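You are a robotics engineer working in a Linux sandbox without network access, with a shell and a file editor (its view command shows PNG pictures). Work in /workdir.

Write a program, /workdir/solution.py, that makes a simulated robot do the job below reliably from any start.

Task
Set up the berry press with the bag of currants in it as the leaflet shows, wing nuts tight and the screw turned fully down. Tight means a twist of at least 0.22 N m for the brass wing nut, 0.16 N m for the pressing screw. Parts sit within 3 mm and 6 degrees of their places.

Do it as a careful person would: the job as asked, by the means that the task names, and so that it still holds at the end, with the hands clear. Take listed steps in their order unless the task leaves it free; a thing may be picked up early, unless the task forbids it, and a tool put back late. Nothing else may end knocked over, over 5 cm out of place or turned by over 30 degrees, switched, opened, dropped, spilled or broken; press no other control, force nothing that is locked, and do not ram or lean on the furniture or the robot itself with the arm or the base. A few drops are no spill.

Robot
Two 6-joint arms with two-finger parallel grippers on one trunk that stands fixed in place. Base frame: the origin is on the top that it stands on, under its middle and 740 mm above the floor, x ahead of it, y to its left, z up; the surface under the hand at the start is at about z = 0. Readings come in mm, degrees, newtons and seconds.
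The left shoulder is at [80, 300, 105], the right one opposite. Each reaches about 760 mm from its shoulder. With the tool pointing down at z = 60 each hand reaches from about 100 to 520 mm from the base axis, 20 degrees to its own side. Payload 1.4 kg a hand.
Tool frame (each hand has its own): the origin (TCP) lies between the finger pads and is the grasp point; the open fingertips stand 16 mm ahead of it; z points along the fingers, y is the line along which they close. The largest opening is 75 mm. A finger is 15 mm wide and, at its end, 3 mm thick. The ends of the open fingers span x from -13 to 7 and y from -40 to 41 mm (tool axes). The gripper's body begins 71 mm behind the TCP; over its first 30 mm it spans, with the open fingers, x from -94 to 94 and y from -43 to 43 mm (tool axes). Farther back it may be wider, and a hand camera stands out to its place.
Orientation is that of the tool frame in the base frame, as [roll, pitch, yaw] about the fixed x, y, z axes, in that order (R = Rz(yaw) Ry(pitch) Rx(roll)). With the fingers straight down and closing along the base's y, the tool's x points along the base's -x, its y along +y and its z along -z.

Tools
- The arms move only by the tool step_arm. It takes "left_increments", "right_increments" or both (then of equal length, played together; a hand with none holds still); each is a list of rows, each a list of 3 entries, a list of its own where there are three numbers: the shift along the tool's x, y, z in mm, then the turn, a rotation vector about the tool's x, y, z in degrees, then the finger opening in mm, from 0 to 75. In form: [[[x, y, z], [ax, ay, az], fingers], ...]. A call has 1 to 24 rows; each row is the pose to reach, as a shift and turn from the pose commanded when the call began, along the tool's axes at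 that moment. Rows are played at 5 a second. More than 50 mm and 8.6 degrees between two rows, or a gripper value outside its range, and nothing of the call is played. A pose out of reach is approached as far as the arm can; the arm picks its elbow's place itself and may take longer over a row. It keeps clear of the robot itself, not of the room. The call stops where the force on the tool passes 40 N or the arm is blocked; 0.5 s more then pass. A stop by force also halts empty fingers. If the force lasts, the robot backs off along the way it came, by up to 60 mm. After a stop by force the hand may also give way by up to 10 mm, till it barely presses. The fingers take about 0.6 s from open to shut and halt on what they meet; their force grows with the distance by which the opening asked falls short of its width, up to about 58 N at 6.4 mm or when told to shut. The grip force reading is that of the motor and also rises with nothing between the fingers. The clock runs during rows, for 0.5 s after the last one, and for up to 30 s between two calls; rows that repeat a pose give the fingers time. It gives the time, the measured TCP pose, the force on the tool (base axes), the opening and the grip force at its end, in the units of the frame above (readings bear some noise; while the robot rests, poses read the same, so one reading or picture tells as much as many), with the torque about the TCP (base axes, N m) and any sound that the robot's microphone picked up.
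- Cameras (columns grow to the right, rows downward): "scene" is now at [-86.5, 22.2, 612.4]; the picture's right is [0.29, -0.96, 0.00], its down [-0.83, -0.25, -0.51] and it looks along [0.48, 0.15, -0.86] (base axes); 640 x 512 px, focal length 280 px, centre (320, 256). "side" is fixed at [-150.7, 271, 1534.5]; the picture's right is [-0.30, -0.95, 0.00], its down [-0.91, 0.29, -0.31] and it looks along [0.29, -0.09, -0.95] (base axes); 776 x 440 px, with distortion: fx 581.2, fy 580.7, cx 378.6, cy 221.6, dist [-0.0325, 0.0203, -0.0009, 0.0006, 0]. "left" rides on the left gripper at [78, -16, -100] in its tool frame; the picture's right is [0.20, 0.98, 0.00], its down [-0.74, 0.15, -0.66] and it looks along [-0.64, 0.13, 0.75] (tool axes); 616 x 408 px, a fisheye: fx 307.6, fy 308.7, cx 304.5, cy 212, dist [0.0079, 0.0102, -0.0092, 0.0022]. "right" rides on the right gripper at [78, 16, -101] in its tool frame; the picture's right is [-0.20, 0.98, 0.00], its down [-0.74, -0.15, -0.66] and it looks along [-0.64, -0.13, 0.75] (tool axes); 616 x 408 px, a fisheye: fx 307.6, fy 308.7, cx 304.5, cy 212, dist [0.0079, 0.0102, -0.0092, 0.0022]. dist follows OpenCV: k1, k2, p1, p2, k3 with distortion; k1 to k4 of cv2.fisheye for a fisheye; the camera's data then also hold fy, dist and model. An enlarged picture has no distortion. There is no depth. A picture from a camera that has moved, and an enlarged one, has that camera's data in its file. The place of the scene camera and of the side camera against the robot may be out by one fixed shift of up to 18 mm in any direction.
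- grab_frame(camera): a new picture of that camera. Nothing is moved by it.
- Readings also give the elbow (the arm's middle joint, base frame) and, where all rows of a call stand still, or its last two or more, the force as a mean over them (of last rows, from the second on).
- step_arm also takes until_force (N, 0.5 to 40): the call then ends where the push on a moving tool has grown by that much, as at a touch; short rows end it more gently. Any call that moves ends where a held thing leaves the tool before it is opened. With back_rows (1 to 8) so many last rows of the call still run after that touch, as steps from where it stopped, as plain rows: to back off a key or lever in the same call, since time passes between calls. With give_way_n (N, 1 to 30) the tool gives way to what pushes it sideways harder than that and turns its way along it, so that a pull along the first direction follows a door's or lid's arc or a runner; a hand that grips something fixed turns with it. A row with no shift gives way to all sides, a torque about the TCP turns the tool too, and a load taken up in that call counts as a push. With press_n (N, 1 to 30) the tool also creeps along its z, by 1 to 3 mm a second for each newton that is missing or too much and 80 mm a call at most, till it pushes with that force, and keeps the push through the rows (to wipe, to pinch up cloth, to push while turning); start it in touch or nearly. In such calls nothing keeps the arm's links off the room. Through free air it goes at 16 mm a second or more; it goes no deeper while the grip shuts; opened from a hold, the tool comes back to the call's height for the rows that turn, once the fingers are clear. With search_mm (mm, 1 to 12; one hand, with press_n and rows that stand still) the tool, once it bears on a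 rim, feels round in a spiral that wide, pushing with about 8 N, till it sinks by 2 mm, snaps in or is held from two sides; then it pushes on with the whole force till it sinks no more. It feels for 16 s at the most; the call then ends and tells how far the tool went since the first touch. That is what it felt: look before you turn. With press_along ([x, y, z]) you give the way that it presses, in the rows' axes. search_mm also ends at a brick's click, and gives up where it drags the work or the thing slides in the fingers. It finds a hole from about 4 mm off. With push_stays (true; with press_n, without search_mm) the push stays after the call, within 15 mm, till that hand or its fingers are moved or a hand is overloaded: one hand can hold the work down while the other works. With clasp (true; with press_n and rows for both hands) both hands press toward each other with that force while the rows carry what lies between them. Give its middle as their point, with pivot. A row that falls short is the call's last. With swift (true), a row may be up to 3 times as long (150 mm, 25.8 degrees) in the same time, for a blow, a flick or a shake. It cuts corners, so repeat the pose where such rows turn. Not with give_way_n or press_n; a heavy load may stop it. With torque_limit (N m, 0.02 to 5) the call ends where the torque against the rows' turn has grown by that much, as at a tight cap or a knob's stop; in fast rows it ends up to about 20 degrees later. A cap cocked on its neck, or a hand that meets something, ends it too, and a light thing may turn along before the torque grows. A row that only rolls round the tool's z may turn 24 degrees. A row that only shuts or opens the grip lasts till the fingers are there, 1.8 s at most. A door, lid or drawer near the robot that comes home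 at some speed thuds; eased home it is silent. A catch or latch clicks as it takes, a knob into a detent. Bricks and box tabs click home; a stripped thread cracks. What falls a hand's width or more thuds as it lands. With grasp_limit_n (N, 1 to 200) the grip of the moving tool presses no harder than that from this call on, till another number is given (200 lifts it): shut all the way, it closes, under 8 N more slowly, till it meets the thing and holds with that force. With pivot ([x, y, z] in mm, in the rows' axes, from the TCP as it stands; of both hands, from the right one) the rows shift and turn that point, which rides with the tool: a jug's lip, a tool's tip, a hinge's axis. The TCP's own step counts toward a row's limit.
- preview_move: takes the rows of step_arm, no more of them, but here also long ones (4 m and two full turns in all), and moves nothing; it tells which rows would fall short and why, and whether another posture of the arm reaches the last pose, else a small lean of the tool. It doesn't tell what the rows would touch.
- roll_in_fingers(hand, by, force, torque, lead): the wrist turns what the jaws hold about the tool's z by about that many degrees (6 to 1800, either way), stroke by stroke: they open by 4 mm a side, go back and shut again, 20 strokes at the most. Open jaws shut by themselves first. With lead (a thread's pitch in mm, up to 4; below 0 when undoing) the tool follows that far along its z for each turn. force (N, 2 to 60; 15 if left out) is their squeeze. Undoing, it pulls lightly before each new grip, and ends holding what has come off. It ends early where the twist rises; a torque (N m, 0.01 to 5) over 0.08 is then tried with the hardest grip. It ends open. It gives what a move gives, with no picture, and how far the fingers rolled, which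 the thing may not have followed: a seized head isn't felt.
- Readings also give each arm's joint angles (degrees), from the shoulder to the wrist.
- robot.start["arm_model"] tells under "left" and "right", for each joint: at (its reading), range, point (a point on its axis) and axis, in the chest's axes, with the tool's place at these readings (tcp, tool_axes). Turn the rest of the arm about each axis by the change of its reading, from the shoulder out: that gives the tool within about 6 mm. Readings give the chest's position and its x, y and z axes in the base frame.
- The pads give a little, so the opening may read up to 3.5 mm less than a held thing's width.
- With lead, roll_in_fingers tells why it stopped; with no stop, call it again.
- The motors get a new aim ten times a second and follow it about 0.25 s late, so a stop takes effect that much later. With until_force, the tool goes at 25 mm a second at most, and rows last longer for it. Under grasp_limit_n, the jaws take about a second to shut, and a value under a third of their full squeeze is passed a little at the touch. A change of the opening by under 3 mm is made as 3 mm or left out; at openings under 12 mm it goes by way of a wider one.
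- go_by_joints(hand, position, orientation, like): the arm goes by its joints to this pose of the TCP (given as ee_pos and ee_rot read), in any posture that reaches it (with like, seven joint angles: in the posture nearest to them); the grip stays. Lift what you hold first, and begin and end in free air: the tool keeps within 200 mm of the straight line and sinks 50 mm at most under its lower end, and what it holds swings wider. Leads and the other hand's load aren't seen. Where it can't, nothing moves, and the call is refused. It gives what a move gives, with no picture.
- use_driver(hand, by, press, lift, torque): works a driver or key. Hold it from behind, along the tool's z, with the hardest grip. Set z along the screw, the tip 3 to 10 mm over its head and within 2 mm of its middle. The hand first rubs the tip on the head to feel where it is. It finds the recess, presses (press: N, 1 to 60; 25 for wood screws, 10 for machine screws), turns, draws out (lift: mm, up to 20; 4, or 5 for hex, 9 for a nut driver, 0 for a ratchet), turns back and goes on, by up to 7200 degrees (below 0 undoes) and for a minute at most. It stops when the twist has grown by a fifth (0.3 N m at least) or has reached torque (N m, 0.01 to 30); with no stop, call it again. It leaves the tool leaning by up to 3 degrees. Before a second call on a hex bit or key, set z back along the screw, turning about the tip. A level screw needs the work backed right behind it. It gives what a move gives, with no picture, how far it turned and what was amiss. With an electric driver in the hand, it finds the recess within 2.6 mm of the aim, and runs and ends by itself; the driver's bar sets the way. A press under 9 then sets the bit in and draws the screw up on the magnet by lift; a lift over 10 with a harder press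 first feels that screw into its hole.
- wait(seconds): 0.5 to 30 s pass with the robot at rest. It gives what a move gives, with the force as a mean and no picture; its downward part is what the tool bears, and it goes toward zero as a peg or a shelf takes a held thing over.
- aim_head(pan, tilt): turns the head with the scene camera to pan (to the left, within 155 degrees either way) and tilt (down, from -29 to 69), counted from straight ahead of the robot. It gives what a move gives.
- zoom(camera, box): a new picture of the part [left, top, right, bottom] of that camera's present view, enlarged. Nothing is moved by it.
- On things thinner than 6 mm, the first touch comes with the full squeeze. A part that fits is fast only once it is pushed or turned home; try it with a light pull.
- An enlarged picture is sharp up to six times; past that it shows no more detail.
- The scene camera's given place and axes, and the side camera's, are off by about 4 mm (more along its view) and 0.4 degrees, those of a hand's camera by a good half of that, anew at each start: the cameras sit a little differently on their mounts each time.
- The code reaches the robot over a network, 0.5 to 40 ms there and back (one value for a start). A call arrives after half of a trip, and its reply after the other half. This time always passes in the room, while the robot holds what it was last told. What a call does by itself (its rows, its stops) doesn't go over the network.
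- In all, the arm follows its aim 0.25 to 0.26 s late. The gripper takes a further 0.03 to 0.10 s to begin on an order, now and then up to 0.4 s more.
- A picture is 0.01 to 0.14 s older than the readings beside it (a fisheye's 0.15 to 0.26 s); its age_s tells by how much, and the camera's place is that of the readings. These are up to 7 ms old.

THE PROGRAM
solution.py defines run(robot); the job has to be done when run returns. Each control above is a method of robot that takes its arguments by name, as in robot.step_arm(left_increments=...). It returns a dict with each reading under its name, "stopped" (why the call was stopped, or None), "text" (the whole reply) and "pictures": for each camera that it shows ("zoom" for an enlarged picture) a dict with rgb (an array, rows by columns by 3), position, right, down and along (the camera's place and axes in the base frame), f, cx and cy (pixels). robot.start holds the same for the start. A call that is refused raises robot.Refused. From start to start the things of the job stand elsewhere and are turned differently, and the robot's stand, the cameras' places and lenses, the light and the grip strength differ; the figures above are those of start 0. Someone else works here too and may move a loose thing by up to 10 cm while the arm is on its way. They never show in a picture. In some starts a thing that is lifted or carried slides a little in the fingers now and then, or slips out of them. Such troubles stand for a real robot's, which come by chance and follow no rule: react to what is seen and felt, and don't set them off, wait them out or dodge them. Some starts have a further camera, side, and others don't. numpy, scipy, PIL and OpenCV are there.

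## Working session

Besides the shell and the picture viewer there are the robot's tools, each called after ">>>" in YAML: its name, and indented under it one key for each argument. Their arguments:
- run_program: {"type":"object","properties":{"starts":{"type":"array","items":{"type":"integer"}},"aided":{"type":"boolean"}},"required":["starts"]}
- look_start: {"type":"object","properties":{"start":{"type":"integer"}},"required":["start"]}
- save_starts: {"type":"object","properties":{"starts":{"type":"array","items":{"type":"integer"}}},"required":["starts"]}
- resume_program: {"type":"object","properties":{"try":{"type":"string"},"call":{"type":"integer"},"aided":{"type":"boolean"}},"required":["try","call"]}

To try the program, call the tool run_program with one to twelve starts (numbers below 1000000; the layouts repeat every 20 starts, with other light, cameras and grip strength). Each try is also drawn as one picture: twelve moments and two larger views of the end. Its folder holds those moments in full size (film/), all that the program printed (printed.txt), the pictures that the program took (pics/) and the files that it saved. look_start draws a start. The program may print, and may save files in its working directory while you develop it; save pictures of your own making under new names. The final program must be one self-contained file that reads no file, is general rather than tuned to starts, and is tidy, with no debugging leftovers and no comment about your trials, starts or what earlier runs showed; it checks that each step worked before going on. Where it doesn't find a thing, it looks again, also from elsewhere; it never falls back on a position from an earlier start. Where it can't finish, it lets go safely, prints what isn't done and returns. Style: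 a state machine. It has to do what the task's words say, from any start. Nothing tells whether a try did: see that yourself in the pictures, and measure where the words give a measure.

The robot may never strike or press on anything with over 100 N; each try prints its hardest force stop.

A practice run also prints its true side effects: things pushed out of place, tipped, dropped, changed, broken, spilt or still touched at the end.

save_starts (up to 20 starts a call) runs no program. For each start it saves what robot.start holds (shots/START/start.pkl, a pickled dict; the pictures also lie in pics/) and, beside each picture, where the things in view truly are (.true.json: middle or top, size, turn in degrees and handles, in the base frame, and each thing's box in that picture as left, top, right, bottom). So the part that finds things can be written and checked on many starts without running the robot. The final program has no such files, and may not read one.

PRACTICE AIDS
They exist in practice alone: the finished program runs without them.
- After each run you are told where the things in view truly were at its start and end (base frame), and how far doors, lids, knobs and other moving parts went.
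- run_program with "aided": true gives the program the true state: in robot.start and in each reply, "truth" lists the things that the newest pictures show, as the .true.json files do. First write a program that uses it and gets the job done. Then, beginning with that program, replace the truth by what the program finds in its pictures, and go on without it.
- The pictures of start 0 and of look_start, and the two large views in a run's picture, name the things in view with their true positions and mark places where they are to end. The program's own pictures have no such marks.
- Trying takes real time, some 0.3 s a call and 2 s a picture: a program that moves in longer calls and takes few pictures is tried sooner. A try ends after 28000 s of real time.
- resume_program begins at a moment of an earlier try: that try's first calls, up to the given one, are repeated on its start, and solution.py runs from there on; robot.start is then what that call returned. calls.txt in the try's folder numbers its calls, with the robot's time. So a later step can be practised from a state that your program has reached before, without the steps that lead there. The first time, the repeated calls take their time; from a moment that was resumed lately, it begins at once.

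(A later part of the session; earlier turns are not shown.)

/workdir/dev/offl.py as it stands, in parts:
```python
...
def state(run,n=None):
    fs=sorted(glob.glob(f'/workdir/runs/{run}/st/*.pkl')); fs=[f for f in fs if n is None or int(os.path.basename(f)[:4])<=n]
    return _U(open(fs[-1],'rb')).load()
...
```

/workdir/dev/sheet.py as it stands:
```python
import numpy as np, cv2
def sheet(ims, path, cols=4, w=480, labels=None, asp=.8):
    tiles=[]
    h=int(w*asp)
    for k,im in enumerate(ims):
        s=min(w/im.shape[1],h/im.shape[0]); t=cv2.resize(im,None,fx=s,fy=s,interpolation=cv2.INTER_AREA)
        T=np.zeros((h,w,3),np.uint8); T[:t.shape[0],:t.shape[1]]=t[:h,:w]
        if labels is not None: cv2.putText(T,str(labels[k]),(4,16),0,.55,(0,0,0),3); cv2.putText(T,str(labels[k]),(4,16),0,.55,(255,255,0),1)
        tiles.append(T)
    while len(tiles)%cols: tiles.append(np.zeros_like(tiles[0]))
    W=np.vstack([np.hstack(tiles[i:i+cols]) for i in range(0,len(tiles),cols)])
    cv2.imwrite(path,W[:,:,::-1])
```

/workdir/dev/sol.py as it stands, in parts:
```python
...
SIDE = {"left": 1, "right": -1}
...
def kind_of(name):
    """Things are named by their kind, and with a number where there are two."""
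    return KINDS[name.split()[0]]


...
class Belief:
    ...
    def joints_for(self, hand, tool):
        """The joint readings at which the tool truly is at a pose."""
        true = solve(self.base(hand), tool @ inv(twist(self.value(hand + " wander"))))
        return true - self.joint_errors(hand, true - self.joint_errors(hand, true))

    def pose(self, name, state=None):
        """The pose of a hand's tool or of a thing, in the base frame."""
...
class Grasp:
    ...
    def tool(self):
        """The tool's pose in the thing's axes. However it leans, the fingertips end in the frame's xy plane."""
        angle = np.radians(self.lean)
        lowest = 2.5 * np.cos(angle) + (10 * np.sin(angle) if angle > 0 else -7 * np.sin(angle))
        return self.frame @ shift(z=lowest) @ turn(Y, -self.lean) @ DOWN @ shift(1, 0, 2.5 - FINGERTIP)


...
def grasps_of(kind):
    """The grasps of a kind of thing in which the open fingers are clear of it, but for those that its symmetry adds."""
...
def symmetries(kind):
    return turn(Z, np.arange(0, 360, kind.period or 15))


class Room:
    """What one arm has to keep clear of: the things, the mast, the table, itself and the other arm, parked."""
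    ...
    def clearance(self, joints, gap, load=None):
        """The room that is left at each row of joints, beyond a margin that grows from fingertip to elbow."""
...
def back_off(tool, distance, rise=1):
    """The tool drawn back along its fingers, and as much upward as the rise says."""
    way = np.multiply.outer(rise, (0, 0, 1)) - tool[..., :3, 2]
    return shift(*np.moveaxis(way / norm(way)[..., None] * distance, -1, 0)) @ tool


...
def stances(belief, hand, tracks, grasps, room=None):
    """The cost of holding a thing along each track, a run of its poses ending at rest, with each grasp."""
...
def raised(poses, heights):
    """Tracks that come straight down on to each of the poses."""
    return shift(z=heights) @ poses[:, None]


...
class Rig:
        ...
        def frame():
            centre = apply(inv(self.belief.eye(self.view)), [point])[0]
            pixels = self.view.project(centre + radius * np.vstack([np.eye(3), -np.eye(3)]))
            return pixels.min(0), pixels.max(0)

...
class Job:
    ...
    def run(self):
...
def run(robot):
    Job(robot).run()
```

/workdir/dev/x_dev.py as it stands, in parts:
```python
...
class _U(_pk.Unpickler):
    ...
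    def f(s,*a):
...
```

>>> run_program:
  starts: [44,45,46,47,48,49]

```text
start 44: the program ran to its end; ended at 240 s after 138 calls; force stops 0; side effects: none; picture: runs/035_start44/film.png
truly, at the start (base frame, mm): wooden drain grid middle [487.0, 546.0, 8.0], turned 178.0 degrees; stave basket half middle [221.0, 305.0, 45.0], turned 9.0 degrees; stave basket half middle [365.0, 442.0, 45.0], turned 2.0 degrees; brass-headed pin middle [371.0, -158.0, 47.0], turned -111.0 degrees; brass-headed pin middle [351.0, -210.0, 47.0], turned -111.0 degrees; tied bag of currants middle [511.0, 346.0, 37.0], turned 52.0 degrees; green pressing disc middle [130.0, 93.0, 14.0], turned -10.0 degrees; green yoke middle [537.0, -138.0, 9.0], turned 97.0 degrees; brass wing nut middle [474.0, 124.0, 11.0], turned 55.0 degrees; brass wing nut middle [504.0, 198.0, 11.0], turned -128.0 degrees; pressing screw middle [275.0, -49.0, 10.0], turned -175.0 degrees; pin holder middle [396.0, -197.0, 20.0], turned -111.0 degrees; berry press leaflet middle [699.0, 200.0, 133.0], turned -90.0 degrees
truly, at the end (base frame, mm): wooden drain grid middle [350.0, 200.0, 38.0], turned 88.0 degrees; stave basket half middle [350.0, 225.0, 81.0], turned -90.0 degrees; stave basket half middle [514.0, 254.0, 37.0], turned -100.0 degrees; brass-headed pin middle [371.0, -158.0, 47.0], turned -111.0 degrees; brass-headed pin middle [351.0, -210.0, 47.0], turned -111.0 degrees; tied bag of currants middle [512.0, 349.0, 37.0], turned 52.0 degrees; green pressing disc middle [130.0, 93.0, 14.0], turned -10.0 degrees; green yoke middle [537.0, -138.0, 9.0], turned 97.0 degrees; brass wing nut middle [474.0, 124.0, 11.0], turned 55.0 degrees; brass wing nut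 middle [489.0, 169.0, 11.0], turned 171.0 degrees; pressing screw middle [275.0, -49.0, 10.0], turned -175.0 degrees
grid: the left arm was stopped: forced: held thing left
left half: the left arm was stopped: forced: held thing left
right half: no hand can take the half to its place
right half: no hand can take the half to its place
right half: no hand can take the half to its place
right half: no hand can take the half to its place
right half: no hand can take the half to its place
right half: no hand can take the half to its place
right half: no hand can take the half to its place
right half: no hand can take the half to its place
right half: no hand can take the half to its place
right half: no hand can take the half to its place
Not done: right half, front pin, back pin, bag, disc, yoke, left nut, right nut, screw
done 2 {'grid': 1, 'left half': 1, 'right half': 10} {} sim 219 wall 343 calls 138 rss 452

start 45: the program ran to its end; ended at 806 s after 569 calls; force stops 0; side effects: none; picture: runs/035_start45/film.png
truly, at the start (base frame, mm): wooden drain grid middle [469.0, 412.0, 8.0], turned -70.0 degrees; stave basket half middle [261.0, 145.0, 45.0], turned -51.0 degrees; stave basket half middle [307.0, 370.0, 45.0], turned -1.0 degrees; brass-headed pin middle [213.0, -395.0, 47.0], turned -94.0 degrees; brass-headed pin middle [209.0, -451.0, 47.0], turned -94.0 degrees; tied bag of currants middle [512.0, 154.0, 37.0], turned -143.0 degrees; green pressing disc middle [134.0, -91.0, 14.0], turned -65.0 degrees; green yoke middle [494.0, -265.0, 9.0], turned 95.0 degrees; brass wing nut middle [486.0, -102.0, 11.0], turned -30.0 degrees; brass wing nut middle [303.0, -555.0, 11.0], turned -66.0 degrees; pressing screw middle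 [371.0, -282.0, 10.0], turned -28.0 degrees; pin holder middle [249.0, -426.0, 20.0], turned -94.0 degrees; must basin middle [690.0, 430.0, 43.0], turned -90.0 degrees; berry press leaflet middle [707.0, -33.0, 133.0], turned -89.0 degrees
truly, at the end (base frame, mm): wooden drain grid middle [350.0, -50.0, 38.0], turned -89.0 degrees; stave basket half middle [349.0, -23.0, 81.0], turned -90.0 degrees; stave basket half middle [350.0, -76.0, 81.0], turned 90.0 degrees; brass-headed pin middle [421.0, -49.0, 94.0], turned -22.0 degrees; brass-headed pin middle [278.0, -50.0, 94.0], turned -26.0 degrees; tied bag of currants middle [351.0, -51.0, 83.0], turned -175.0 degrees; green pressing disc middle [351.0, -50.0, 112.0], turned -71.0 degrees; green yoke middle [350.0, -49.0, 153.0], turned 90.0 degrees; brass wing nut middle [350.0, -150.0, 180.0], turned -57.0 degrees; brass wing nut middle [350.0, 50.0, 180.0], turned 74.0 degrees; pressing screw middle [350.0, -49.0, 200.0], turned 72.0 degrees
grid: the left arm was stopped: stopped in row 8 (left hand): the held thing left the tool; the commanded pose is now the measured one
right half: the left arm was stopped: forced: held thing left
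back pin: the pin has slipped out of the fingers
back pin: the pin does not go into its place
bag: the left arm was stopped: forced: held thing left
disc: the right arm was stopped: forced: held thing left
Not done: left nut, right nut, screw
done 11 {'grid': 1, 'right half': 1, 'back pin': 2, 'bag': 1, 'disc': 1} {'front pin': 1, 'bag': 1, 'back pin': 1, 'disc': 1} sim 806 wall 1148 calls 569 rss 492

start 46: the program ran to its end; ended at 252 s after 136 calls; force stops 0; side effects: none; picture: runs/035_start46/film.png
truly, at the start (base frame, mm): wooden drain grid middle [417.0, 479.0, 8.0], turned -50.0 degrees; stave basket half middle [170.0, 334.0, 45.0], turned -11.0 degrees; stave basket half middle [238.0, 521.0, 45.0], turned -115.0 degrees; brass-headed pin middle [182.0, -124.0, 47.0], turned -102.0 degrees; brass-headed pin middle [170.0, -179.0, 47.0], turned -102.0 degrees; tied bag of currants middle [482.0, 284.0, 37.0], turned 34.0 degrees; green pressing disc middle [133.0, 114.0, 14.0], turned 6.0 degrees; green yoke middle [525.0, 45.0, 9.0], turned -70.0 degrees; brass wing nut middle [343.0, -11.0, 11.0], turned 35.0 degrees; brass wing nut middle [277.0, -42.0, 11.0], turned 43.0 degrees; pressing screw middle [416.0, -229.0, 10.0], turned 94.0 degrees; pin holder middle [214.0, -160.0, 20.0], turned -102.0 degrees
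truly, at the end (base frame, mm): wooden drain grid middle [350.0, 150.0, 38.0], turned -90.0 degrees; stave basket half middle [351.0, 177.0, 81.0], turned -90.0 degrees; stave basket half middle [509.0, 241.0, 38.0], turned 126.0 degrees; brass-headed pin middle [182.0, -124.0, 47.0], turned -102.0 degrees; brass-headed pin middle [170.0, -179.0, 47.0], turned -102.0 degrees; tied bag of currants middle [482.0, 284.0, 37.0], turned 34.0 degrees; green pressing disc middle [133.0, 114.0, 14.0], turned 6.0 degrees; green yoke middle [525.0, 45.0, 9.0], turned -70.0 degrees; brass wing nut middle [343.0, -11.0, 11.0], turned 35.0 degrees; brass wing nut middle [277.0, -42.0, 11.0], turned 43.0 degrees; pressing screw middle [416.0, -229.0, 10.0], turned 94.0 degrees
left half: the left arm was stopped: forced: held thing left
right half: no hand can take the half to its place
right half: no hand can take the half to its place
right half: no hand can take the half to its place
right half: no hand can take the half to its place
right half: no hand can take the half to its place
right half: no hand can take the half to its place
right half: no hand can take the half to its place
right half: no hand can take the half to its place
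right half: no hand can take the half to its place
right half: no hand can take the half to its place
Not done: right half, front pin, back pin, bag, disc, yoke, left nut, right nut, screw
done 2 {'left half': 1, 'right half': 10} {} sim 228 wall 364 calls 136 rss 492

start 47: the program ran to its end; ended at 834 s after 461 calls; force stops 1, the hardest at 41 N; side effects: none; picture: runs/035_start47/film.png
truly, at the start (base frame, mm): wooden drain grid middle [501.0, -200.0, 8.0], turned 142.0 degrees; stave basket half middle [180.0, -154.0, 45.0], turned 121.0 degrees; stave basket half middle [262.0, 71.0, 45.0], turned 80.0 degrees; brass-headed pin middle [272.0, -610.0, 47.0], turned -99.0 degrees; tied bag of currants middle [484.0, 195.0, 37.0], turned -147.0 degrees; green pressing disc middle [200.0, -389.0, 14.0], turned 31.0 degrees; green yoke middle [497.0, -670.0, 9.0], turned 135.0 degrees; brass wing nut middle [378.0, -465.0, 11.0], turned -103.0 degrees; brass wing nut middle [550.0, -373.0, 11.0], turned -142.0 degrees; pressing screw middle [96.0, -614.0, 10.0], turned -101.0 degrees; pin holder middle [305.0, -644.0, 20.0], turned -99.0 degrees; must basin middle [690.0, 230.0, 43.0], turned -90.0 degrees
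truly, at the end (base frame, mm): wooden drain grid middle [351.0, -249.0, 38.0], turned -98.0 degrees; stave basket half middle [351.0, -224.0, 81.0], turned -90.0 degrees; stave basket half middle [351.0, -276.0, 81.0], turned 90.0 degrees; brass-headed pin middle [132.0, -260.0, 6.0], turned -117.0 degrees; brass-headed pin middle [279.0, -250.0, 94.0], turned -46.0 degrees; tied bag of currants middle [486.0, 197.0, 37.0], turned -148.0 degrees; green pressing disc middle [200.0, -389.0, 14.0], turned 32.0 degrees; green yoke middle [497.0, -670.0, 9.0], turned 135.0 degrees; brass wing nut middle [379.0, -466.0, 11.0], turned -92.0 degrees; brass wing nut middle [550.0, -373.0, 11.0], turned -142.0 degrees; pressing screw middle [96.0, -614.0, 10.0], turned -101.0 degrees
left half: the right arm was stopped: forced: held thing left
right half: the right arm was stopped: forced: held thing left
right half: the left arm was stopped: stopped in row 21 (left hand): the held thing left the tool; the commanded pose is now the measured one
front pin: the right arm was stopped: forced: held thing left
back pin: the fingers shut to 0 mm, not on the pin
back pin: a move was refused: row 1 steps farther than a row can; nothing moved
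back pin: no hand can take the pin to its place
back pin: no hand can take the pin to its place
back pin: no hand can take the pin to its place
back pin: no hand can take the pin to its place
back pin: no hand can take the pin to its place
back pin: no hand can take the pin to its place
back pin: no hand can take the pin to its place
back pin: no hand can take the pin to its place
Not done: back pin, bag, disc, yoke, left nut, right nut, screw
done 4 {'left half': 1, 'right half': 2, 'front pin': 1, 'back pin': 10} {'right half': 1} sim 820 wall 1051 calls 460 rss 507

start 48: the program ran to its end; ended at 207 s after 110 calls; force stops 0; side effects: none; picture: runs/035_start48/film.png
truly, at the start (base frame, mm): wooden drain grid middle [337.0, 670.0, 8.0], turned -154.0 degrees; stave basket half middle [186.0, 283.0, 45.0], turned -21.0 degrees; stave basket half middle [135.0, 536.0, 45.0], turned -110.0 degrees; brass-headed pin middle [288.0, -124.0, 47.0], turned -118.0 degrees; brass-headed pin middle [262.0, -173.0, 47.0], turned -118.0 degrees; tied bag of currants middle [425.0, 478.0, 37.0], turned -101.0 degrees; green pressing disc middle [247.0, 53.0, 14.0], turned 152.0 degrees; green yoke middle [414.0, -119.0, 9.0], turned -89.0 degrees; brass wing nut middle [154.0, -79.0, 11.0], turned 145.0 degrees; brass wing nut middle [441.0, 85.0, 11.0], turned 136.0 degrees; pressing screw middle [548.0, 20.0, 10.0], turned -68.0 degrees; pin holder middle [309.0, -167.0, 20.0], turned -118.0 degrees; berry press leaflet middle [699.0, 250.0, 133.0], turned -90.0 degrees
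truly, at the end (base frame, mm): wooden drain grid middle [469.0, 431.0, 41.0], turned 127.0 degrees; stave basket half middle [186.0, 283.0, 45.0], turned -21.0 degrees; stave basket half middle [135.0, 536.0, 45.0], turned -110.0 degrees; brass-headed pin middle [288.0, -124.0, 47.0], turned -118.0 degrees; brass-headed pin middle [262.0, -173.0, 47.0], turned -118.0 degrees; tied bag of currants middle [425.0, 478.0, 37.0], turned -101.0 degrees; green pressing disc middle [247.0, 53.0, 14.0], turned 152.0 degrees; green yoke middle [414.0, -119.0, 9.0], turned -89.0 degrees; brass wing nut middle [154.0, -79.0, 11.0], turned 145.0 degrees; brass wing nut middle [441.0, 85.0, 11.0], turned 136.0 degrees; pressing screw middle [548.0, 20.0, 10.0], turned -68.0 degrees
grid: the left arm was stopped: forced: held thing left
grid: no hand can take the grid to its place
grid: no hand can take the grid to its place
grid: no hand can take the grid to its place
grid: no hand can take the grid to its place
grid: no hand can take the grid to its place
grid: no hand can take the grid to its place
grid: no hand can take the grid to its place
grid: no hand can take the grid to its place
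grid: no hand can take the grid to its place
Not done: grid, left half, right half, front pin, back pin, bag, disc, yoke, left nut, right nut, screw
done 0 {'grid': 10} {} sim 203 wall 255 calls 110 rss 477

start 49: the program ran to its end; ended at 1014 s after 485 calls; force stops 1, the hardest at 42 N; side effects: none; picture: runs/035_start49/film.png
truly, at the start (base frame, mm): wooden drain grid middle [504.0, 431.0, 8.0], turned 3.0 degrees; stave basket half middle [117.0, 155.0, 45.0], turned 127.0 degrees; stave basket half middle [344.0, 494.0, 45.0], turned -95.0 degrees; brass-headed pin middle [201.0, -332.0, 47.0], turned -80.0 degrees; brass-headed pin middle [211.0, -387.0, 47.0], turned -80.0 degrees; tied bag of currants middle [387.0, 303.0, 37.0], turned 179.0 degrees; green pressing disc middle [176.0, -42.0, 14.0], turned 81.0 degrees; green yoke middle [406.0, -307.0, 9.0], turned -94.0 degrees; brass wing nut middle [541.0, -163.0, 11.0], turned -135.0 degrees; brass wing nut middle [500.0, 141.0, 11.0], turned -26.0 degrees; pressing screw middle [238.0, -194.0, 10.0], turned -114.0 degrees; pin holder middle [244.0, -352.0, 20.0], turned -80.0 degrees; berry press leaflet middle [712.0, 80.0, 133.0], turned -90.0 degrees; must basin middle [690.0, 530.0, 43.0], turned -90.0 degrees
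truly, at the end (base frame, mm): wooden drain grid middle [351.0, 50.0, 38.0], turned -91.0 degrees; stave basket half middle [350.0, 77.0, 81.0], turned -90.0 degrees; stave basket half middle [351.0, 25.0, 81.0], turned 90.0 degrees; brass-headed pin middle [459.0, 66.0, 6.0], turned -46.0 degrees; brass-headed pin middle [278.0, 50.0, 94.0], turned 6.0 degrees; tied bag of currants middle [387.0, 303.0, 37.0], turned 179.0 degrees; green pressing disc middle [176.0, -42.0, 14.0], turned 81.0 degrees; green yoke middle [406.0, -307.0, 9.0], turned -94.0 degrees; brass wing nut middle [541.0, -163.0, 11.0], turned -135.0 degrees; brass wing nut middle [555.0, 95.0, 11.0], turned -26.0 degrees; pressing screw middle [238.0, -194.0, 10.0], turned -114.0 degrees
grid: the left arm was stopped: forced: held thing left
left half: the left arm was stopped: forced: held thing left
right half: the left arm was stopped: forced: held thing left
back pin: the left arm was stopped: forced: held thing left
back pin: the right arm was stopped: stopped in row 5 (right hand): the force on the tool passed its limit at 42 N (the readings are from after the stop); the commanded pose is now the measured one
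Not done: back pin, bag, disc, yoke, left nut, right nut, screw
done 4 {'grid': 1, 'left half': 1, 'right half': 1, 'back pin': 2} {'left half': 1} sim 1014 wall 1095 calls 485 rss 479
```

```bash
cd /workdir/dev && for s in 44 46 48; do echo == $s; grep -nE "FORCED|discover|sift|tint|== (audit|search|approach)" /workdir/runs/035_start$s/log.txt | cut -d: -f2- | cut -c1-190 | head -40; done
```

```text
== 44
[29 23]       tint pin 1 0.4
[29 23]       tint pin 2 0.4
[67 106] == approach | grid grid left lean 32 w27.7 cost 3.8 final True wall 137
[82 127]   > FORCED DROP @ 396.9 200.8 95.0 gap 0.0
[86 135]       tint grid 0.8
[86 135] == audit | grid grid  wall 173
[86 135] == approach | left half half 1 left lean 16 w6.4 cost 0.9 final True wall 175
[97 155]   > FORCED DROP @ 416.1 263.0 204.3 gap 0.0
[98 156] == search | left half half 1  wall 202
[101 160]       sift 0.44L q0.55 t90 509 243 35 | 0.44L q0.54 t90 500 243 45 | 0.44 q0.49 t90 509 243 35 | 0.39L q0.36 t90 484 271 45
[101 160]       sift 0.43L q0.62 t90 495 251 48 | 0.45L q0.55 t90 488 262 60 | 0.45L q0.54 t90 499 251 48 | 0.44L q0.55 t77 496 258 64
[101 160]     discover l half 1 393.8 240.6 0.0 FOUND 512.7 252.9 36.4 tilt 90 17s
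[103 173]       tint half 1 0.7
[105 180]       tint half 1 0.7
[105 180] == audit | left half half 1  wall 242
[105 180] == approach | left half half 2 left lean 16 w6.4 cost 1.8 final True wall 246
== 46
[30 24]       tint pin 1 0.4
[30 24]       tint pin 2 0.4
[59 97] == approach | grid grid left lean 8 w56.7 cost 2.5 final True wall 127
[81 126] == approach | left half half 1 left lean 16 w6.4 cost 1.3 final True wall 169
[94 149]   > FORCED DROP @ 376.4 252.9 260.9 gap 0.0
[95 151] == search | left half half 1  wall 204
[98 154]       sift 0.34 q0.43 t0 560 212 45 | 0.34L q0.42 t0 543 215 55 | 0.34L q0.41 t0 560 212 45 | 0.33L q0.37 t180 452 232 45
[98 154]       sift 0.41L q0.43 t103 538 216 56 | 0.38L q0.44 t116 562 232 56 | 0.39L q0.43 t77 555 219 54 | 0.39L q0.42 t90 566 218 50
[98 154]     discover l half 1 410.4 225.9 0.0 NO 16s
[100 169]       sift 0.46L q0.71 t90 519 235 35 | 0.45L q0.70 t90 509 232 45 | 0.46 q0.53 t90 519 235 35 | 0.41L q0.43 t90 503 259 35
[100 169]     discover s half 1 410.4 225.9 0.0 FOUND 509.6 238.4 37.2 tilt 98 6s
[103 183]       tint half 1 0.4
[105 186]       tint half 1 0.4
[105 186] == audit | left half half 1  wall 257
[105 186] == approach | left half half 2 right lean 48 w6.4 cost 3.9 final True wall 262
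== 48
[29 23]       tint pin 1 0.4
[29 23]       tint pin 2 0.4
[59 96] == approach | grid grid left lean 8 w56.7 cost 2.5 final True wall 124
[70 114]   > FORCED DROP @ 423.7 338.4 170.4 gap 0.0
[71 115] == search | grid grid  wall 149
[74 120]       sift 0.37L q0.17 t112 323 342 61 | 0.37L q0.12 t68 323 346 61 | 0.37L q0.12 t68 315 342 61 | 0.37L q0.11 t112 323 342 61
[74 120]     discover l grid 447.7 343.6 0.0 NO 1s
[76 127]       sift 0.34 q0.33 t0 414 466 8 | 0.34L q0.31 t0 405 463 18 | 0.34L q0.31 t0 414 466 8 | 0.34L q0.24 t0 383 440 48
[76 127]       sift 0.33L q0.39 t158 422 473 27 | 0.33L q0.31 t158 418 473 27 | 0.33L q0.31 t0 414 466 8 | 0.34L q0.28 t45 370 419 42
[76 127]     discover s grid 447.7 343.6 0.0 NO 2s
[78 134]       sift 0.33L q0.42 t0 458 434 8 | 0.32L q0.39 t0 452 421 18 | 0.33 q0.36 t0 458 434 8 | 0.30L q0.22 t0 420 383 48
[78 134]       sift 0.50L q0.66 t68 473 406 51 | 0.48L q0.67 t112 473 406 51 | 0.49L q0.59 t135 464 416 42 | 0.49L q0.59 t112 469 406 51
[78 134]     discover l grid 447.7 343.6 0.0 FOUND 456.8 400.9 57.6 tilt 57 2s
[86 151]       sift 0.31 q0.35 t0 326 294 8 | 0.33 q0.31 t0 334 322 8 | 0.33L q0.31 t0 334 322 8 | 0.32L q0.27 t0 331 328 18
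[86 151]       sift 0.43L q0.36 t68 308 349 51 | 0.42L q0.37 t68 304 349 51 | 0.42L q0.36 t112 300 341 51 | 0.43L q0.35 t68 304 349 51
[86 151]     discover l grid 447.7 343.6 0.0 NO 3s
[91 170]       sift 0.34L q0.44 t0 466 434 8 | 0.34L q0.42 t0 461 429 18 | 0.31L q0.44 t0 474 458 8 | 0.31 q0.38 t0 474 458 8
[91 170]       sift 0.50L q0.62 t135 469 417 42 | 0.48L q0.61 t45 465 417 42 | 0.48L q0.47 t135 457 417 42 | 0.50L q0.45 t68 465 407 51
[91 170]     discover r grid 447.7 343.6 0.0 FOUND 471.3 435.3 36.7 tilt 133 4s
[95 187]       tint grid 0.8
[98 194]       tint grid 0.8
[98 194] == audit | grid grid  wall 233
```

View /workdir/runs/035_start44/film.png

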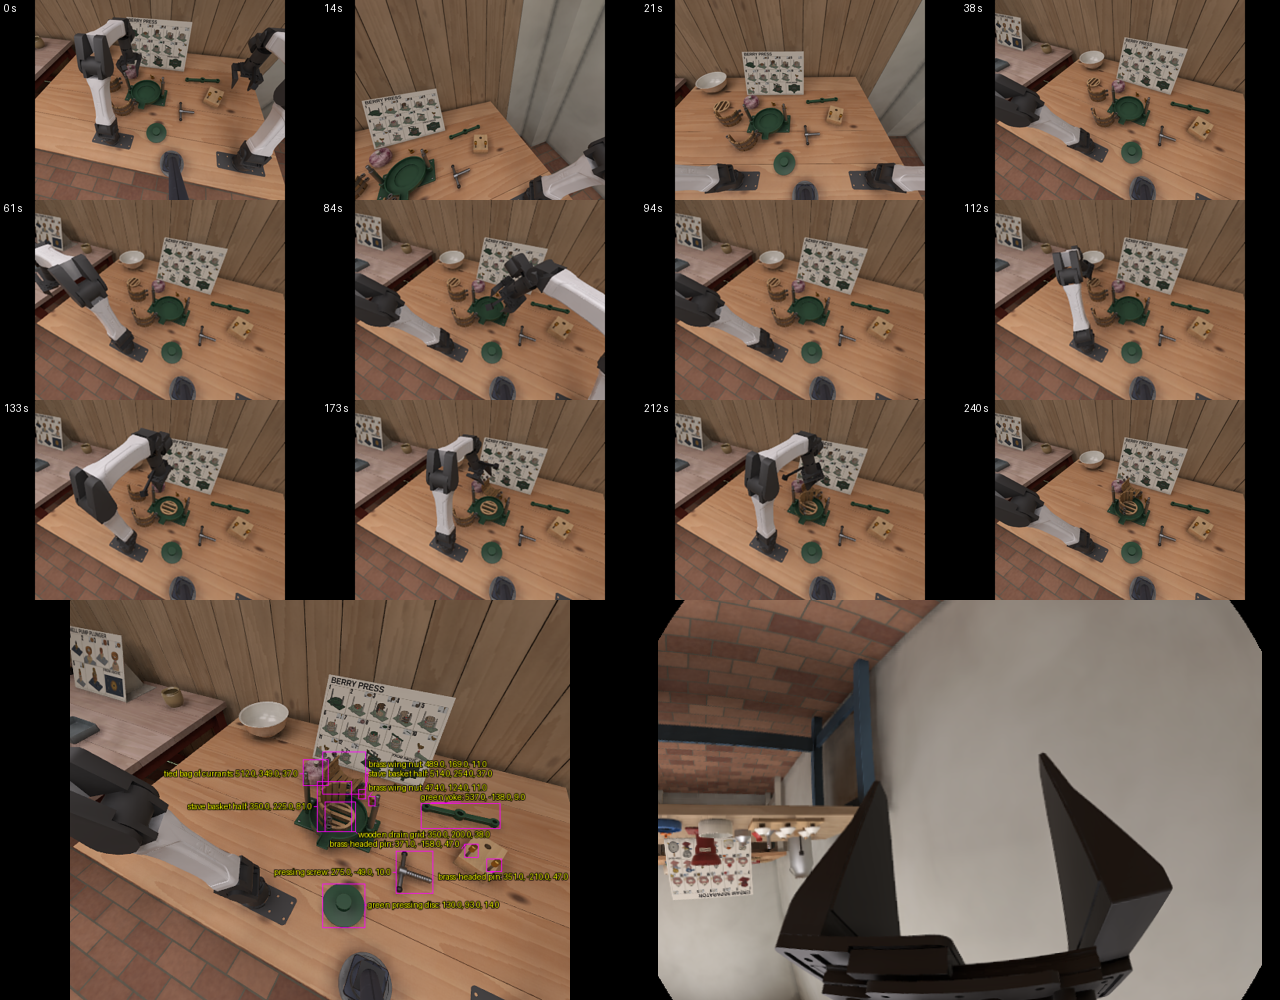

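```bash
cd /workdir/dev && cat > t33.py <<'EOF'
from offl import *
import sys
j=state(sys.argv[1],int(sys.argv[2])); b=j.belief; name=sys.argv[3]
T=b.pose(name); print(T[:3]); k=kind_of(name); G=grasps_of(name.split()[0])
for h in SIDE:
    room=Room(b,h,[name]); st=raised(T@symmetries(k),[25,0])
    c0=stances(b,h,st,G).min(0); c1=stances(b,h,st,G,room).min(0)
    print(h,'reach',np.isfinite(c0).sum(),'clear',np.isfinite(c1).sum())
    for g,c in zip(G,c0):
        if np.isfinite(c):
            row=stances(b,h,st,[g])[:,0].argmin(); tool=st[row,-1]@g.tool
            q=b.joints_for(h,np.array([tool,back_off(tool,20,g.rise),back_off(tool,40,g.rise)]))
            print('  ',g.frame[:3,3].round(),g.lean,f'c{c:.1f}','dir',tool[:3,2],'clr',room.clearance(q,g.opening).round())
EOF
export OMP_NUM_THREADS=1; python3 t33.py 035_start44 138 'half 1';  python3 t33.py 035_start46 136 'half 1'; cat crop.py | head -20; ls /workdir/runs/035_start44/ov | tail -30 | tr '\n' ' '
```

```text
[[  0.08   0.15   0.98 465.74]
 [  0.47   0.86  -0.18 248.57]
 [ -0.88   0.48   0.    60.2 ]]
left reach 7 clear 0
   [12. 55. 10.] -56 c0.1 dir [ 0.59  0.13 -0.79] clr [-20. -22. -13.]
   [12. 55. 10.] -44 c0.0 dir [ 0.74  0.07 -0.67] clr [-23. -16. -12.]
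   [12. 55. 10.] -32 c0.0 dir [ 0.86 -0.   -0.51] clr [-19. -11. -10.]
   [12. 55. 10.] -16 c0.0 dir [ 0.96 -0.09 -0.26] clr [-36. -36. -35.]
   [32. 46. 10.] -32 c0.0 dir [ 0.83 -0.2  -0.53] clr [-19. -11.  -2.]
   [ 12. -55.  11.] -56 c0.5 dir [ 0.65  0.43 -0.63] clr [-28. -23. -22.]
   [ 12. -55.  11.] -44 c0.5 dir [ 0.79  0.32 -0.53] clr [-24. -22. -21.]
right reach 6 clear 0
   [ 12. -55.  11.] -16 c1.5 dir [ 0.38  0.57 -0.73] clr [-45. -38. -38.]
   [ 12. -55.  11.] -56 c0.3 dir [ 0.65  0.43 -0.63] clr [-36. -25. -22.]
   [ 12. -55.  11.] -44 c0.4 dir [ 0.79  0.32 -0.53] clr [-36. -26. -21.]
   [ 12. -55.  11.] -32 c0.6 dir [ 0.9   0.19 -0.4 ] clr [-23. -22. -23.]
   [ 12. -55.  11.] 56 c0.7 dir [ 0.65  0.43 -0.63] clr [-18. -15. -11.]
   [ 12. -55.  11.] 66 c0.9 dir [ 0.51  0.52 -0.69] clr [-20. -16. -10.]
[[  0.08  -0.85   0.52 483.58]
 [ -0.12  -0.53  -0.84 280.39]
 [  0.99   0.01  -0.14  17.02]]
left reach 12 clear 0
   [12. 55. 10.] -32 c0.6 dir [ 0.31 -0.71 -0.63] clr [-8. -4.  4.]
   [12. 55. 10.] 44 c3.6 dir [ 0.2  -0.6  -0.77] clr [-7. -5.  9.]
   [32. 46. 10.] -16 c1.0 dir [ 0.35 -0.86 -0.36] clr [-9. -2. 14.]
   [ 32. -46.  11.] 32 c0.9 dir [ 0.66 -0.5  -0.55] clr [-7.  2. 17.]
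   [ 32. -46.  11.] 44 c0.7 dir [ 0.66 -0.33 -0.67] clr [-7.  5. 16.]
   [ 32. -46.  11.] 56 c0.6 dir [ 0.64 -0.14 -0.76] clr [-5.  4. 15.]
   [ 32. -46.  11.] 66 c0.8 dir [ 0.59  0.02 -0.81] clr [-9.  4. 15.]
   [ 32. -46.  11.] -16 c0.9 dir [ 0.62 -0.7  -0.36] clr [-8. -1. 15.]
   [ 12. -55.  11.] 32 c1.0 dir [ 0.5  -0.59 -0.63] clr [-7. -5.  7.]
   [ 12. -55.  11.] 44 c0.8 dir [ 0.45 -0.45 -0.77] clr [-7. -3.  9.]
   [ 12. -55.  11.] 56 c1.0 dir [ 0.38 -0.28 -0.88] clr [-7. -3. 11.]
   [ 12. -55.  11.] 66 c1.6 dir [ 0.3  -0.14 -0.94] clr [-6. -2. 12.]
right reach 0 clear 0
import sys,glob,cv2
from sheet import sheet
run=sys.argv[1]; x0,y0,x1,y1=map(int,sys.argv[2].split(',')); fs=[]
cols=3;w=460
for a in sys.argv[3:]:
    if a.startswith('c='): cols=int(a[2:]); continue
    if a.startswith('w='): w=int(a[2:]); continue
    n,_,k=a.partition(':')
    fs+=sorted(glob.glob(f'/workdir/runs/{run}/ov/{int(n):04d}_{k}*.jpg'))[:1]
sheet([cv2.imread(f)[y0:y1,x0:x1,::-1] for f in fs],'/workdir/m.png',min(cols,len(fs)),w,[f.split('/')[-1] for f in fs],asp=(y1-y0)/(x1-x0))
0101_bag_ok.jpg 0101_grid_ok.jpg 0101_half1_disc.jpg 0101_half2_ok.jpg 0101_nut1_no.jpg 0101_nut2_ok.jpg 0103_half1_ok.jpg 0105_half1_ok.jpg 0107_half2_ok.jpg 0109_half2_ok.jpg 0111_half2_ok.jpg 0114_half2_ok.jpg 0116_grid_ok.jpg 0116_half2_ok.jpg 0118_grid_ok.jpg 0118_half2_ok.jpg 0120_grid_ok.jpg 0120_half2_ok.jpg 0122_grid_ok.jpg 0122_half2_ok.jpg 0125_half2_ok.jpg 0130_half1_ok.jpg 0131_half1_ok.jpg 0132_half1_ok.jpg 0133_half1_ok.jpg 0134_half1_ok.jpg 0135_half1_ok.jpg 0136_half1_ok.jpg 0137_half1_ok.jpg 0138_half1_ok.jpg 
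```

```bash
cd /workdir/dev && cat > cr.py <<'EOF'
import sys,glob,cv2
from sheet import sheet
fs=[];cols=3;w=460
for a in sys.argv[1:]:
    if a.startswith('c='): cols=int(a[2:]); continue
    if a.startswith('w='): w=int(a[2:]); continue
    run,n,*k=a.split(':')
    fs+=sorted(glob.glob(f'/workdir/runs/{run.replace("/","_start")}/ov/{int(n):04d}_{"".join(k)}*.jpg'))[:1]
sheet([cv2.imread(f)[:,:,::-1] for f in fs],'/workdir/m.png',min(cols,len(fs)),w,[f.split('/')[-3][-2:]+' '+f.split('/')[-1] for f in fs],asp=408/616)
EOF
python3 cr.py 035/44:103:half1 035/44:105:half1 035/46:103:half1 035/46:105:half1 035/48:95:grid 035/48:98:grid c=2 w=616
```

```text
(no output)
```

View /workdir/m.png

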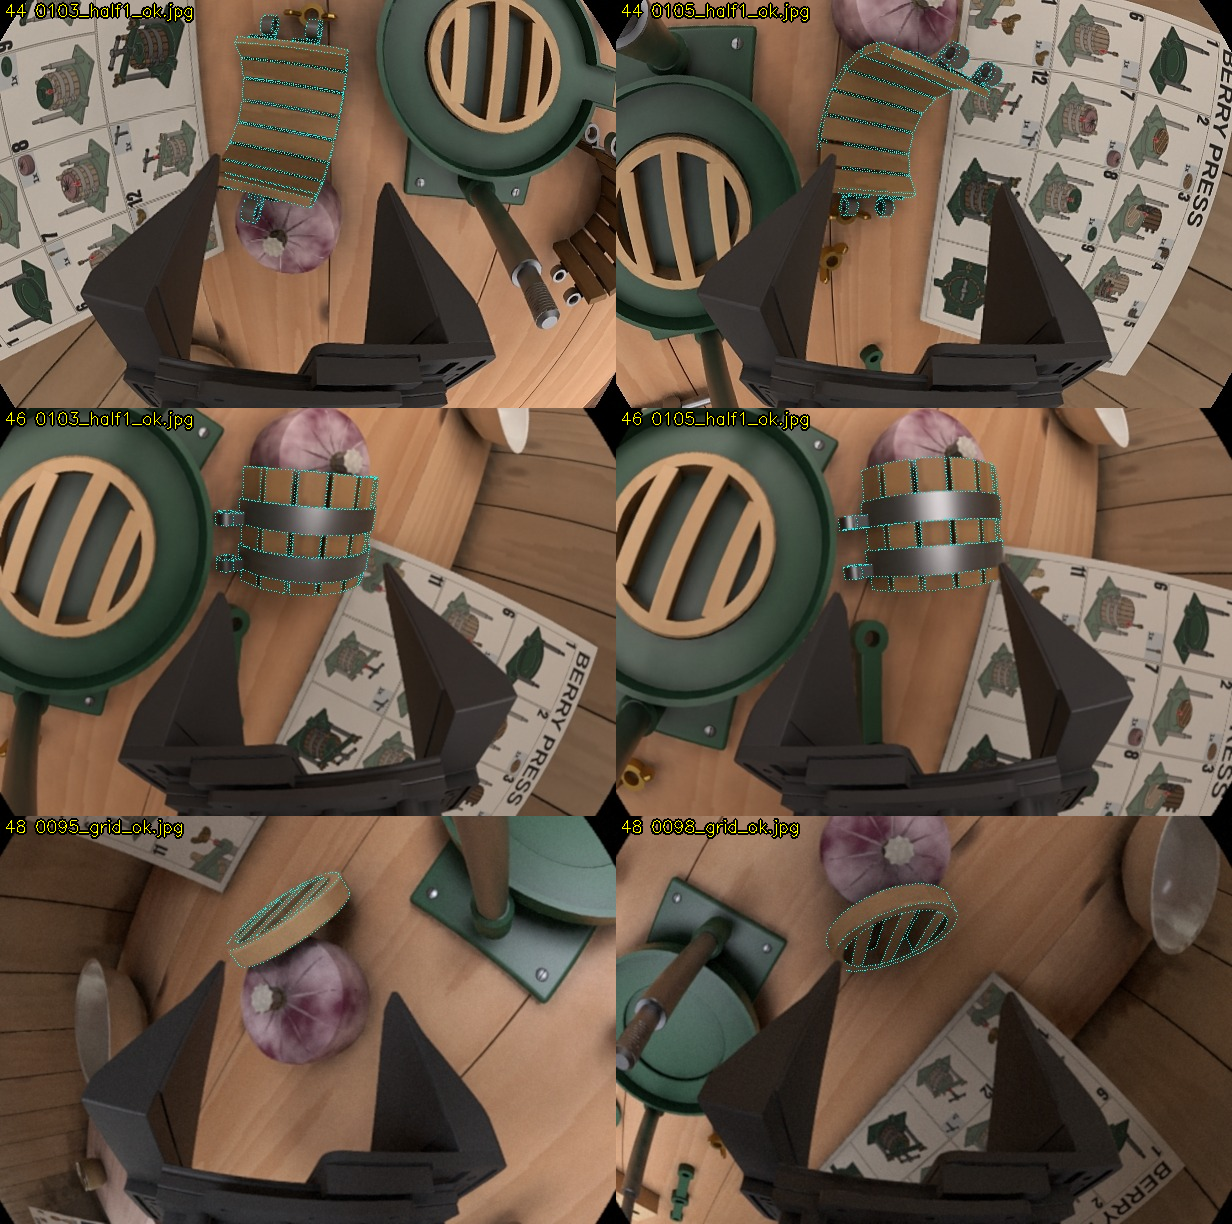

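```bash
cd /workdir/dev && for s in 47 49; do echo == $s; grep -E "FORCED|discover|Trouble|== (audit|search|approach|set_aside)" /workdir/runs/035_start$s/log.txt | sed 's/ wall.*//' | cut -c1-120 | uniq | head -60; done
```

```text
== 47
[51 83] == approach | grid grid right lean 16 w56.7 cost 2.7 final True
[53 87] == search | grid grid 
[56 92]     discover r grid 500.1 -200.3 0.0 FOUND 540.9 -134.7 8.0 tilt 0 1s
[61 103] == audit | grid grid 
[61 103] == approach | grid grid right lean 32 w56.7 cost 4.0 final True
[87 130] == approach | left half half 2 right lean 24 w6.4 cost 3.2 final True
[100 158]   > FORCED DROP @ 315.1 -199.4 201.9 gap 0.0
[100 158] !! Trouble the right arm was stopped: forced: held thing left
[101 160] == search | left half half 2 
[104 165]     discover r half 2 290.8 -217.4 0.0 FOUND 262.3 -317.2 56.9 tilt 90 10s
[108 180] == audit | left half half 2 
[108 180] == approach | left half half 1 right lean 16 w6.4 cost 4.8 final False
[126 211] == approach | left half half 1 right lean 24 w6.4 cost 1.8 final True
[146 240] == approach | right half half 2 right lean 40 w6.4 cost 7.6 final False
[159 272]   > FORCED DROP @ 271.1 -175.8 335.7 gap 0.0
[159 272] !! Trouble the right arm was stopped: forced: held thing left
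[160 274] == search | right half half 2 
[163 278]     discover r half 2 316.6 -183.3 0.0 FOUND 465.9 -65.3 38.5 tilt 90 6s
[175 311]     discover s half 2 316.6 -183.3 0.0 NO 8s
[178 325]     discover r half 2 316.6 -183.3 0.0 NO 8s
[180 337]     discover r half 2 316.6 -183.3 0.0 NO 5s
[185 357]     discover l half 2 316.6 -183.3 0.0 NO 7s
[189 378]     discover r half 2 450.0 -180.0 0.0 NO 7s
[191 390]     discover s half 2 190.0 -300.0 0.0 FOUND 97.3 -132.9 32.8 tilt 90 8s
[196 412] == audit | right half half 2 
[198 416] == approach | right half half 2 left lean -44 w6.4 cost 9.2 final False
[208 437] !! Trouble the left arm was stopped: stopped in row 21 (left hand): the held thing left the tool; the commande
[209 439] == search | right half half 2 
[212 444]     discover l half 2 283.8 126.0 0.0 FOUND 405.9 110.6 34.3 tilt 90 7s
[217 462] == audit | right half half 2 
[219 466] == approach | right half half 2 left lean -32 w6.4 cost 11.3 final False
[237 500] == approach | right half half 2 right lean 48 w6.4 cost 8.7 final False
[254 525] == approach | right half half 2 right lean 32 w6.4 cost 1.8 final True
[301 567] == approach | right half half 2 right lean 16 w6.4 cost 1.2 final True
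[318 581] == approach | front pin pin 2 right lean 32 w14.8 cost 1.4 final True
[335 600]   > FORCED DROP @ 270.8 -299.1 232.6 gap 0.0
[335 600] !! Trouble the right arm was stopped: forced: held thing left
[336 601] == search | front pin pin 2 
[338 606]     discover s pin 2 279.5 -294.1 0.0 NO 1s
[342 617]     discover l pin 2 279.5 -294.1 0.0 NO 0s
[345 627]     discover s pin 2 190.0 -300.0 0.0 FOUND 131.1 -259.2 6.1 tilt 86 0s
[357 659]     discover r pin 2 450.0 -180.0 0.0 NO 0s
[359 665]     discover s pin 2 490.0 -300.0 0.0 FOUND 352.9 -440.9 44.3 tilt 134 1s
[365 679] == audit | front pin pin 2 
[367 682] == approach | front pin pin 1 right lean 32 w14.8 cost 1.4 final True
[400 723] == approach | back pin pin 2 right lean 44 w14.8 cost 10.7 final False
[402 731] == search | back pin pin 2 
[405 737]     discover r pin 2 368.0 -455.1 0.0 FOUND 352.9 -447.4 41.1 tilt 134 0s
[410 748] == audit | back pin pin 2 
[410 748] == approach | back pin pin 2 right lean 44 w14.8 cost 10.1 final False
[423 761] !! Trouble the fingers shut to 0 mm, not on the pin
[427 764] !! Trouble a move was refused: row 1 steps farther than a row can; nothing moved
[432 773] == search | back pin pin 2 
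[435 778]     discover r pin 2 374.2 -468.4 0.0 FOUND 538.2 -378.3 18.6 tilt 70 0s
[444 799]     discover s pin 2 374.2 -468.4 0.0 FOUND 361.3 -450.7 33.8 tilt 134 1s
[450 812] == audit | back pin pin 2 
[450 812] !! Trouble no hand can take the pin to its place
[454 820] !! Trouble no hand can take the pin to its place
[455 820] !! Trouble no hand can take the pin to its place
[456 820] !! Trouble no hand can take the pin to its place
== 49
[50 88] == approach | grid grid left lean 8 w56.7 cost 2.1 final True
[63 109]   > FORCED DROP @ 318.9 44.4 78.2 gap 0.0
[63 109] !! Trouble the left arm was stopped: forced: held thing left
[67 115] == audit | grid grid 
[67 115] == approach | left half half 1 left lean 16 w6.4 cost 1.3 final True
[78 135]   > FORCED DROP @ 449.4 241.3 249.3 gap 0.0
[78 135] !! Trouble the left arm was stopped: forced: held thing left
[79 137] == search | left half half 1 
[82 140]     discover l half 1 479.1 213.5 0.0 FOUND 536.4 349.6 33.0 tilt 90 14s
[87 161] == audit | left half half 1 
[87 161] == approach | left half half 2 left lean 16 w6.4 cost 1.9 final True
[107 188] == approach | right half half 1 left lean -56 w6.4 cost 10.9 final False
[120 208]   > FORCED DROP @ 115.5 575.7 67.7 gap 6.5
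[120 208] !! Trouble the left arm was stopped: forced: held thing left
[129 216] == approach | right half half 1 left lean 56 w6.4 cost 8.3 final False
[145 239] == approach | right half half 1 left lean 24 w6.4 cost 1.4 final True
[178 281] == approach | front pin pin 1 right lean 32 w14.8 cost 1.8 final True
[219 336] == approach | left half half 2 left lean 16 w6.4 cost 0.9 final True
[245 358] == approach | back pin pin 2 left lean 56 w14.8 cost 4.5 final True
[260 378]   > FORCED DROP @ 413.7 57.9 224.0 gap 0.0
[260 378] !! Trouble the left arm was stopped: forced: held thing left
[264 383] == search | back pin pin 2 
[266 386]     discover l pin 2 421.9 50.4 0.0 FOUND 525.9 129.5 6.1 tilt 86 1s
[275 406]     discover s pin 2 421.9 50.4 0.0 FOUND 470.2 136.0 43.1 tilt 137 1s
[280 419] == audit | back pin pin 2 
[282 428] == approach | back pin pin 2 right lean 16 w7 cost 10.1 final False
[285 437] == search | back pin pin 2 
[290 454]     discover l pin 2 483.4 151.0 0.0 FOUND 527.1 113.2 31.0 tilt 132 0s
[294 463] == audit | back pin pin 2 
[296 472] == approach | back pin pin 2 right lean 32 w7 cost 9.8 final False
[299 481] == search | back pin pin 2 
[304 498]     discover l pin 2 547.5 99.4 0.0 FOUND 525.3 100.4 28.5 tilt 133 1s
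[308 508] == audit | back pin pin 2 
[310 517] == approach | back pin pin 2 right lean 32 w7 cost 9.4 final False
[315 527] == search | back pin pin 2 
[321 546]     discover l pin 2 539.8 91.2 0.0 FOUND 529.4 107.6 38.0 tilt 134 1s
[325 556] == audit | back pin pin 2 
[327 565] == approach | back pin pin 2 right lean 32 w7 cost 9.5 final False
[332 576] == search | back pin pin 2 
[337 593]     discover l pin 2 539.9 88.5 0.0 FOUND 509.8 113.9 55.4 tilt 140 1s
[342 604] == audit | back pin pin 2 
[344 613] == approach | back pin pin 2 right lean -32 w14.8 cost 8.7 final False
[347 622] == search | back pin pin 2 
[352 640]     discover l pin 2 528.4 105.6 0.0 FOUND 553.6 92.6 19.1 tilt 67 0s
[358 652] == audit | back pin pin 2 
[358 652] == approach | back pin pin 2 left lean 32 w14.8 cost 3.3 final True
[360 657] == search | back pin pin 2 
[363 663]     discover l pin 2 562.1 90.0 0.0 FOUND 533.9 103.5 35.4 tilt 138 1s
[368 675] == audit | back pin pin 2 
[370 684] == approach | back pin pin 2 right lean 44 w14.8 cost 9.6 final False
[373 693] == search | back pin pin 2 
[378 710]     discover l pin 2 541.7 102.5 0.0 FOUND 531.3 103.1 34.6 tilt 134 1s
[383 721] == audit | back pin pin 2 
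[385 731] == approach | back pin pin 2 right lean -32 w14.8 cost 8.6 final False
[388 739] == search | back pin pin 2 
[393 756]     discover l pin 2 536.9 105.3 0.0 FOUND 532.1 103.2 32.6 tilt 133 1s
[398 767] == audit | back pin pin 2 
[400 777] == approach | back pin pin 2 right lean -16 w7 cost 10.1 final False
[403 785] == search | back pin pin 2 
[408 803]     discover l pin 2 541.4 102.7 0.0 FOUND 532.6 100.1 34.0 tilt 134 1s
```

```bash
cd /workdir/dev && W=170 ./lg 035_start47 336 356 '> |see . (bag|disc|yoke|half|screw|holder|press|grid)' | head -30;  W=170 ./lg 035_start49 261 280 '> |see . (bag|disc|yoke|half|screw|holder|press|grid)' | head -40
```

```text
[336 601] == hunt | front pin pin 2 wall 796
[336 601] == search | front pin pin 2 wall 796
[338 606] sift 0.31 q0.00 t86 433 -352 6 | 0.31L q0.00 t86 433 -352 6 | 0.31L q0.00 t86 405 -334 46 | 0.30L q0.00 t86 429 -344 16
[338 606] sift 0.38L q0.00 t158 389 -326 40 | 0.36L q0.00 t112 396 -324 22 | 0.32L q0.00 t45 400 -339 31 | 0.31L q0.00 t68 406 -345 19
[338 606] discover s pin 2 279.5 -294.1 0.0 NO 1s
[342 617] see l nut 1 OK q0.74 n38 inn -1.4 -1.2 0.2 1.1 -1.9 0.3 | at 379.6 -465.1 0.0
[342 617] sift 0.36 q0.00 t86 430 -372 6 | 0.36L q0.00 t86 430 -372 6 | 0.34L q0.00 t86 420 -360 16 | 0.32L q0.00 t86 396 -346 46
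[342 617] sift 0.38L q0.00 t135 428 -370 33 | 0.36L q0.00 t45 422 -344 31 | 0.35L q0.00 t90 433 -370 7 | 0.33L q0.00 t90 441 -378 7
[342 617] discover l pin 2 279.5 -294.1 0.0 NO 0s
[345 627] sift 0.42 q0.84 t86 130 -257 6 | 0.42L q0.78 t86 130 -257 6 | 0.42L q0.77 t86 127 -254 16
[345 627] discover s pin 2 190.0 -300.0 0.0 FOUND 131.1 -259.2 6.1 tilt 86 0s
[348 637] see l pin 2 OK q0.71 n115 inn 5.1 -1.3 -3.4 0.2 1.8 -1.8 | at 96.0 -233.1 3.5
[348 637] tint pin 2 0.1
[350 640] see l pin 2 OK q0.71 n115 inn -1.6 -1.8 2.3 0.5 0.7 0.5 | at 96.4 -234.5 3.5
[350 640] tint pin 2 0.1
[352 642] see l pin 2 OK q0.71 n109 inn -2.2 -1.5 2.5 5.9 -1.1 1.0 | at 97.5 -235.5 8.2
[352 642] tint pin 2 0.1
[261 380] == hunt | back pin pin 2 wall 538
[264 383] see l pin 2 OK q0.65 n42 inn -7.2 4.2 -8.8 -2.1 0.3 -11.3 | press 66.1 4.0 46.9 -2.1 -1.8 0.2
[264 383] tint pin 2 0
[264 383] == search | back pin pin 2 wall 542
[266 386] see l pin 1 OK q0.70 n74 inn -1.0 -1.0 -0.6 0.2 1.6 -1.4 | press -76.2 -1.2 52.1 0.7 3.5 30.0
[266 386] see l nut 1 OK q0.72 n78 inn -1.1 0.9 0.4 -0.9 1.6 -1.5 | at 498.6 140.8 0.0
[266 386] see l nut 2 NO | at 539.8 -162.5 0.0
[266 386] sift 0.31 q0.76 t86 523 129 6 | 0.31L q0.63 t86 523 129 6 | 0.30L q0.59 t86 518 132 16 | 0.36 q0.00 t86 367 -127 6
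[266 386] discover l pin 2 421.9 50.4 0.0 FOUND 525.9 129.5 6.1 tilt 86 1s
[268 391] see l pin 2 NO q0.30 n71 inn -0.0 -8.7 -4.5 -5.6 -2.6 0.9 | at 565.0 117.6 3.5
[270 396] see l pin 2 NO q0.30 n81 inn 0.7 -5.4 9.0 16.7 -0.8 -1.1 | at 565.0 117.6 3.5
[272 400] see l pin 2 NO q0.31 n76 inn -0.9 -2.5 -1.4 -7.3 -2.5 -1.5 | at 565.0 117.6 3.5
[275 406] sift 0.33 q0.59 t86 469 121 6 | 0.32L q0.48 t86 460 119 16 | 0.33L q0.44 t86 469 121 6 | 0.30L q0.44 t86 370 103 111
[275 406] sift 0.49L q0.71 t135 469 132 43 | 0.46L q0.56 t45 470 132 41 | 0.41L q0.59 t135 470 132 33 | 0.33L q0.65 t158 467 130 50
[275 406] discover s pin 2 421.9 50.4 0.0 FOUND 470.2 136.0 43.1 tilt 137 1s
[278 414] see l pin 2 OK q0.54 n47 inn 11.9 8.9 -2.9 10.9 -12.4 1.5 | at 452.5 150.9 80.6
[278 414] tint pin 2 0.6
[280 419] see l pin 2 OK q0.59 n38 inn 2.0 9.8 -5.4 18.5 -7.0 6.0 | at 472.3 160.6 87.6
[280 419] tint pin 2 0.4
[280 419] == audit | back pin pin 2 wall 576
[280 419] == plan | back pin pin 2 wall 576
```

```bash
cd /workdir/dev && python3 cr.py 035/47:348:pin2 035/47:342:pin2 035/49:266:pin2 035/49:278:pin2  c=2 w=616
```

```text
(no output)
```

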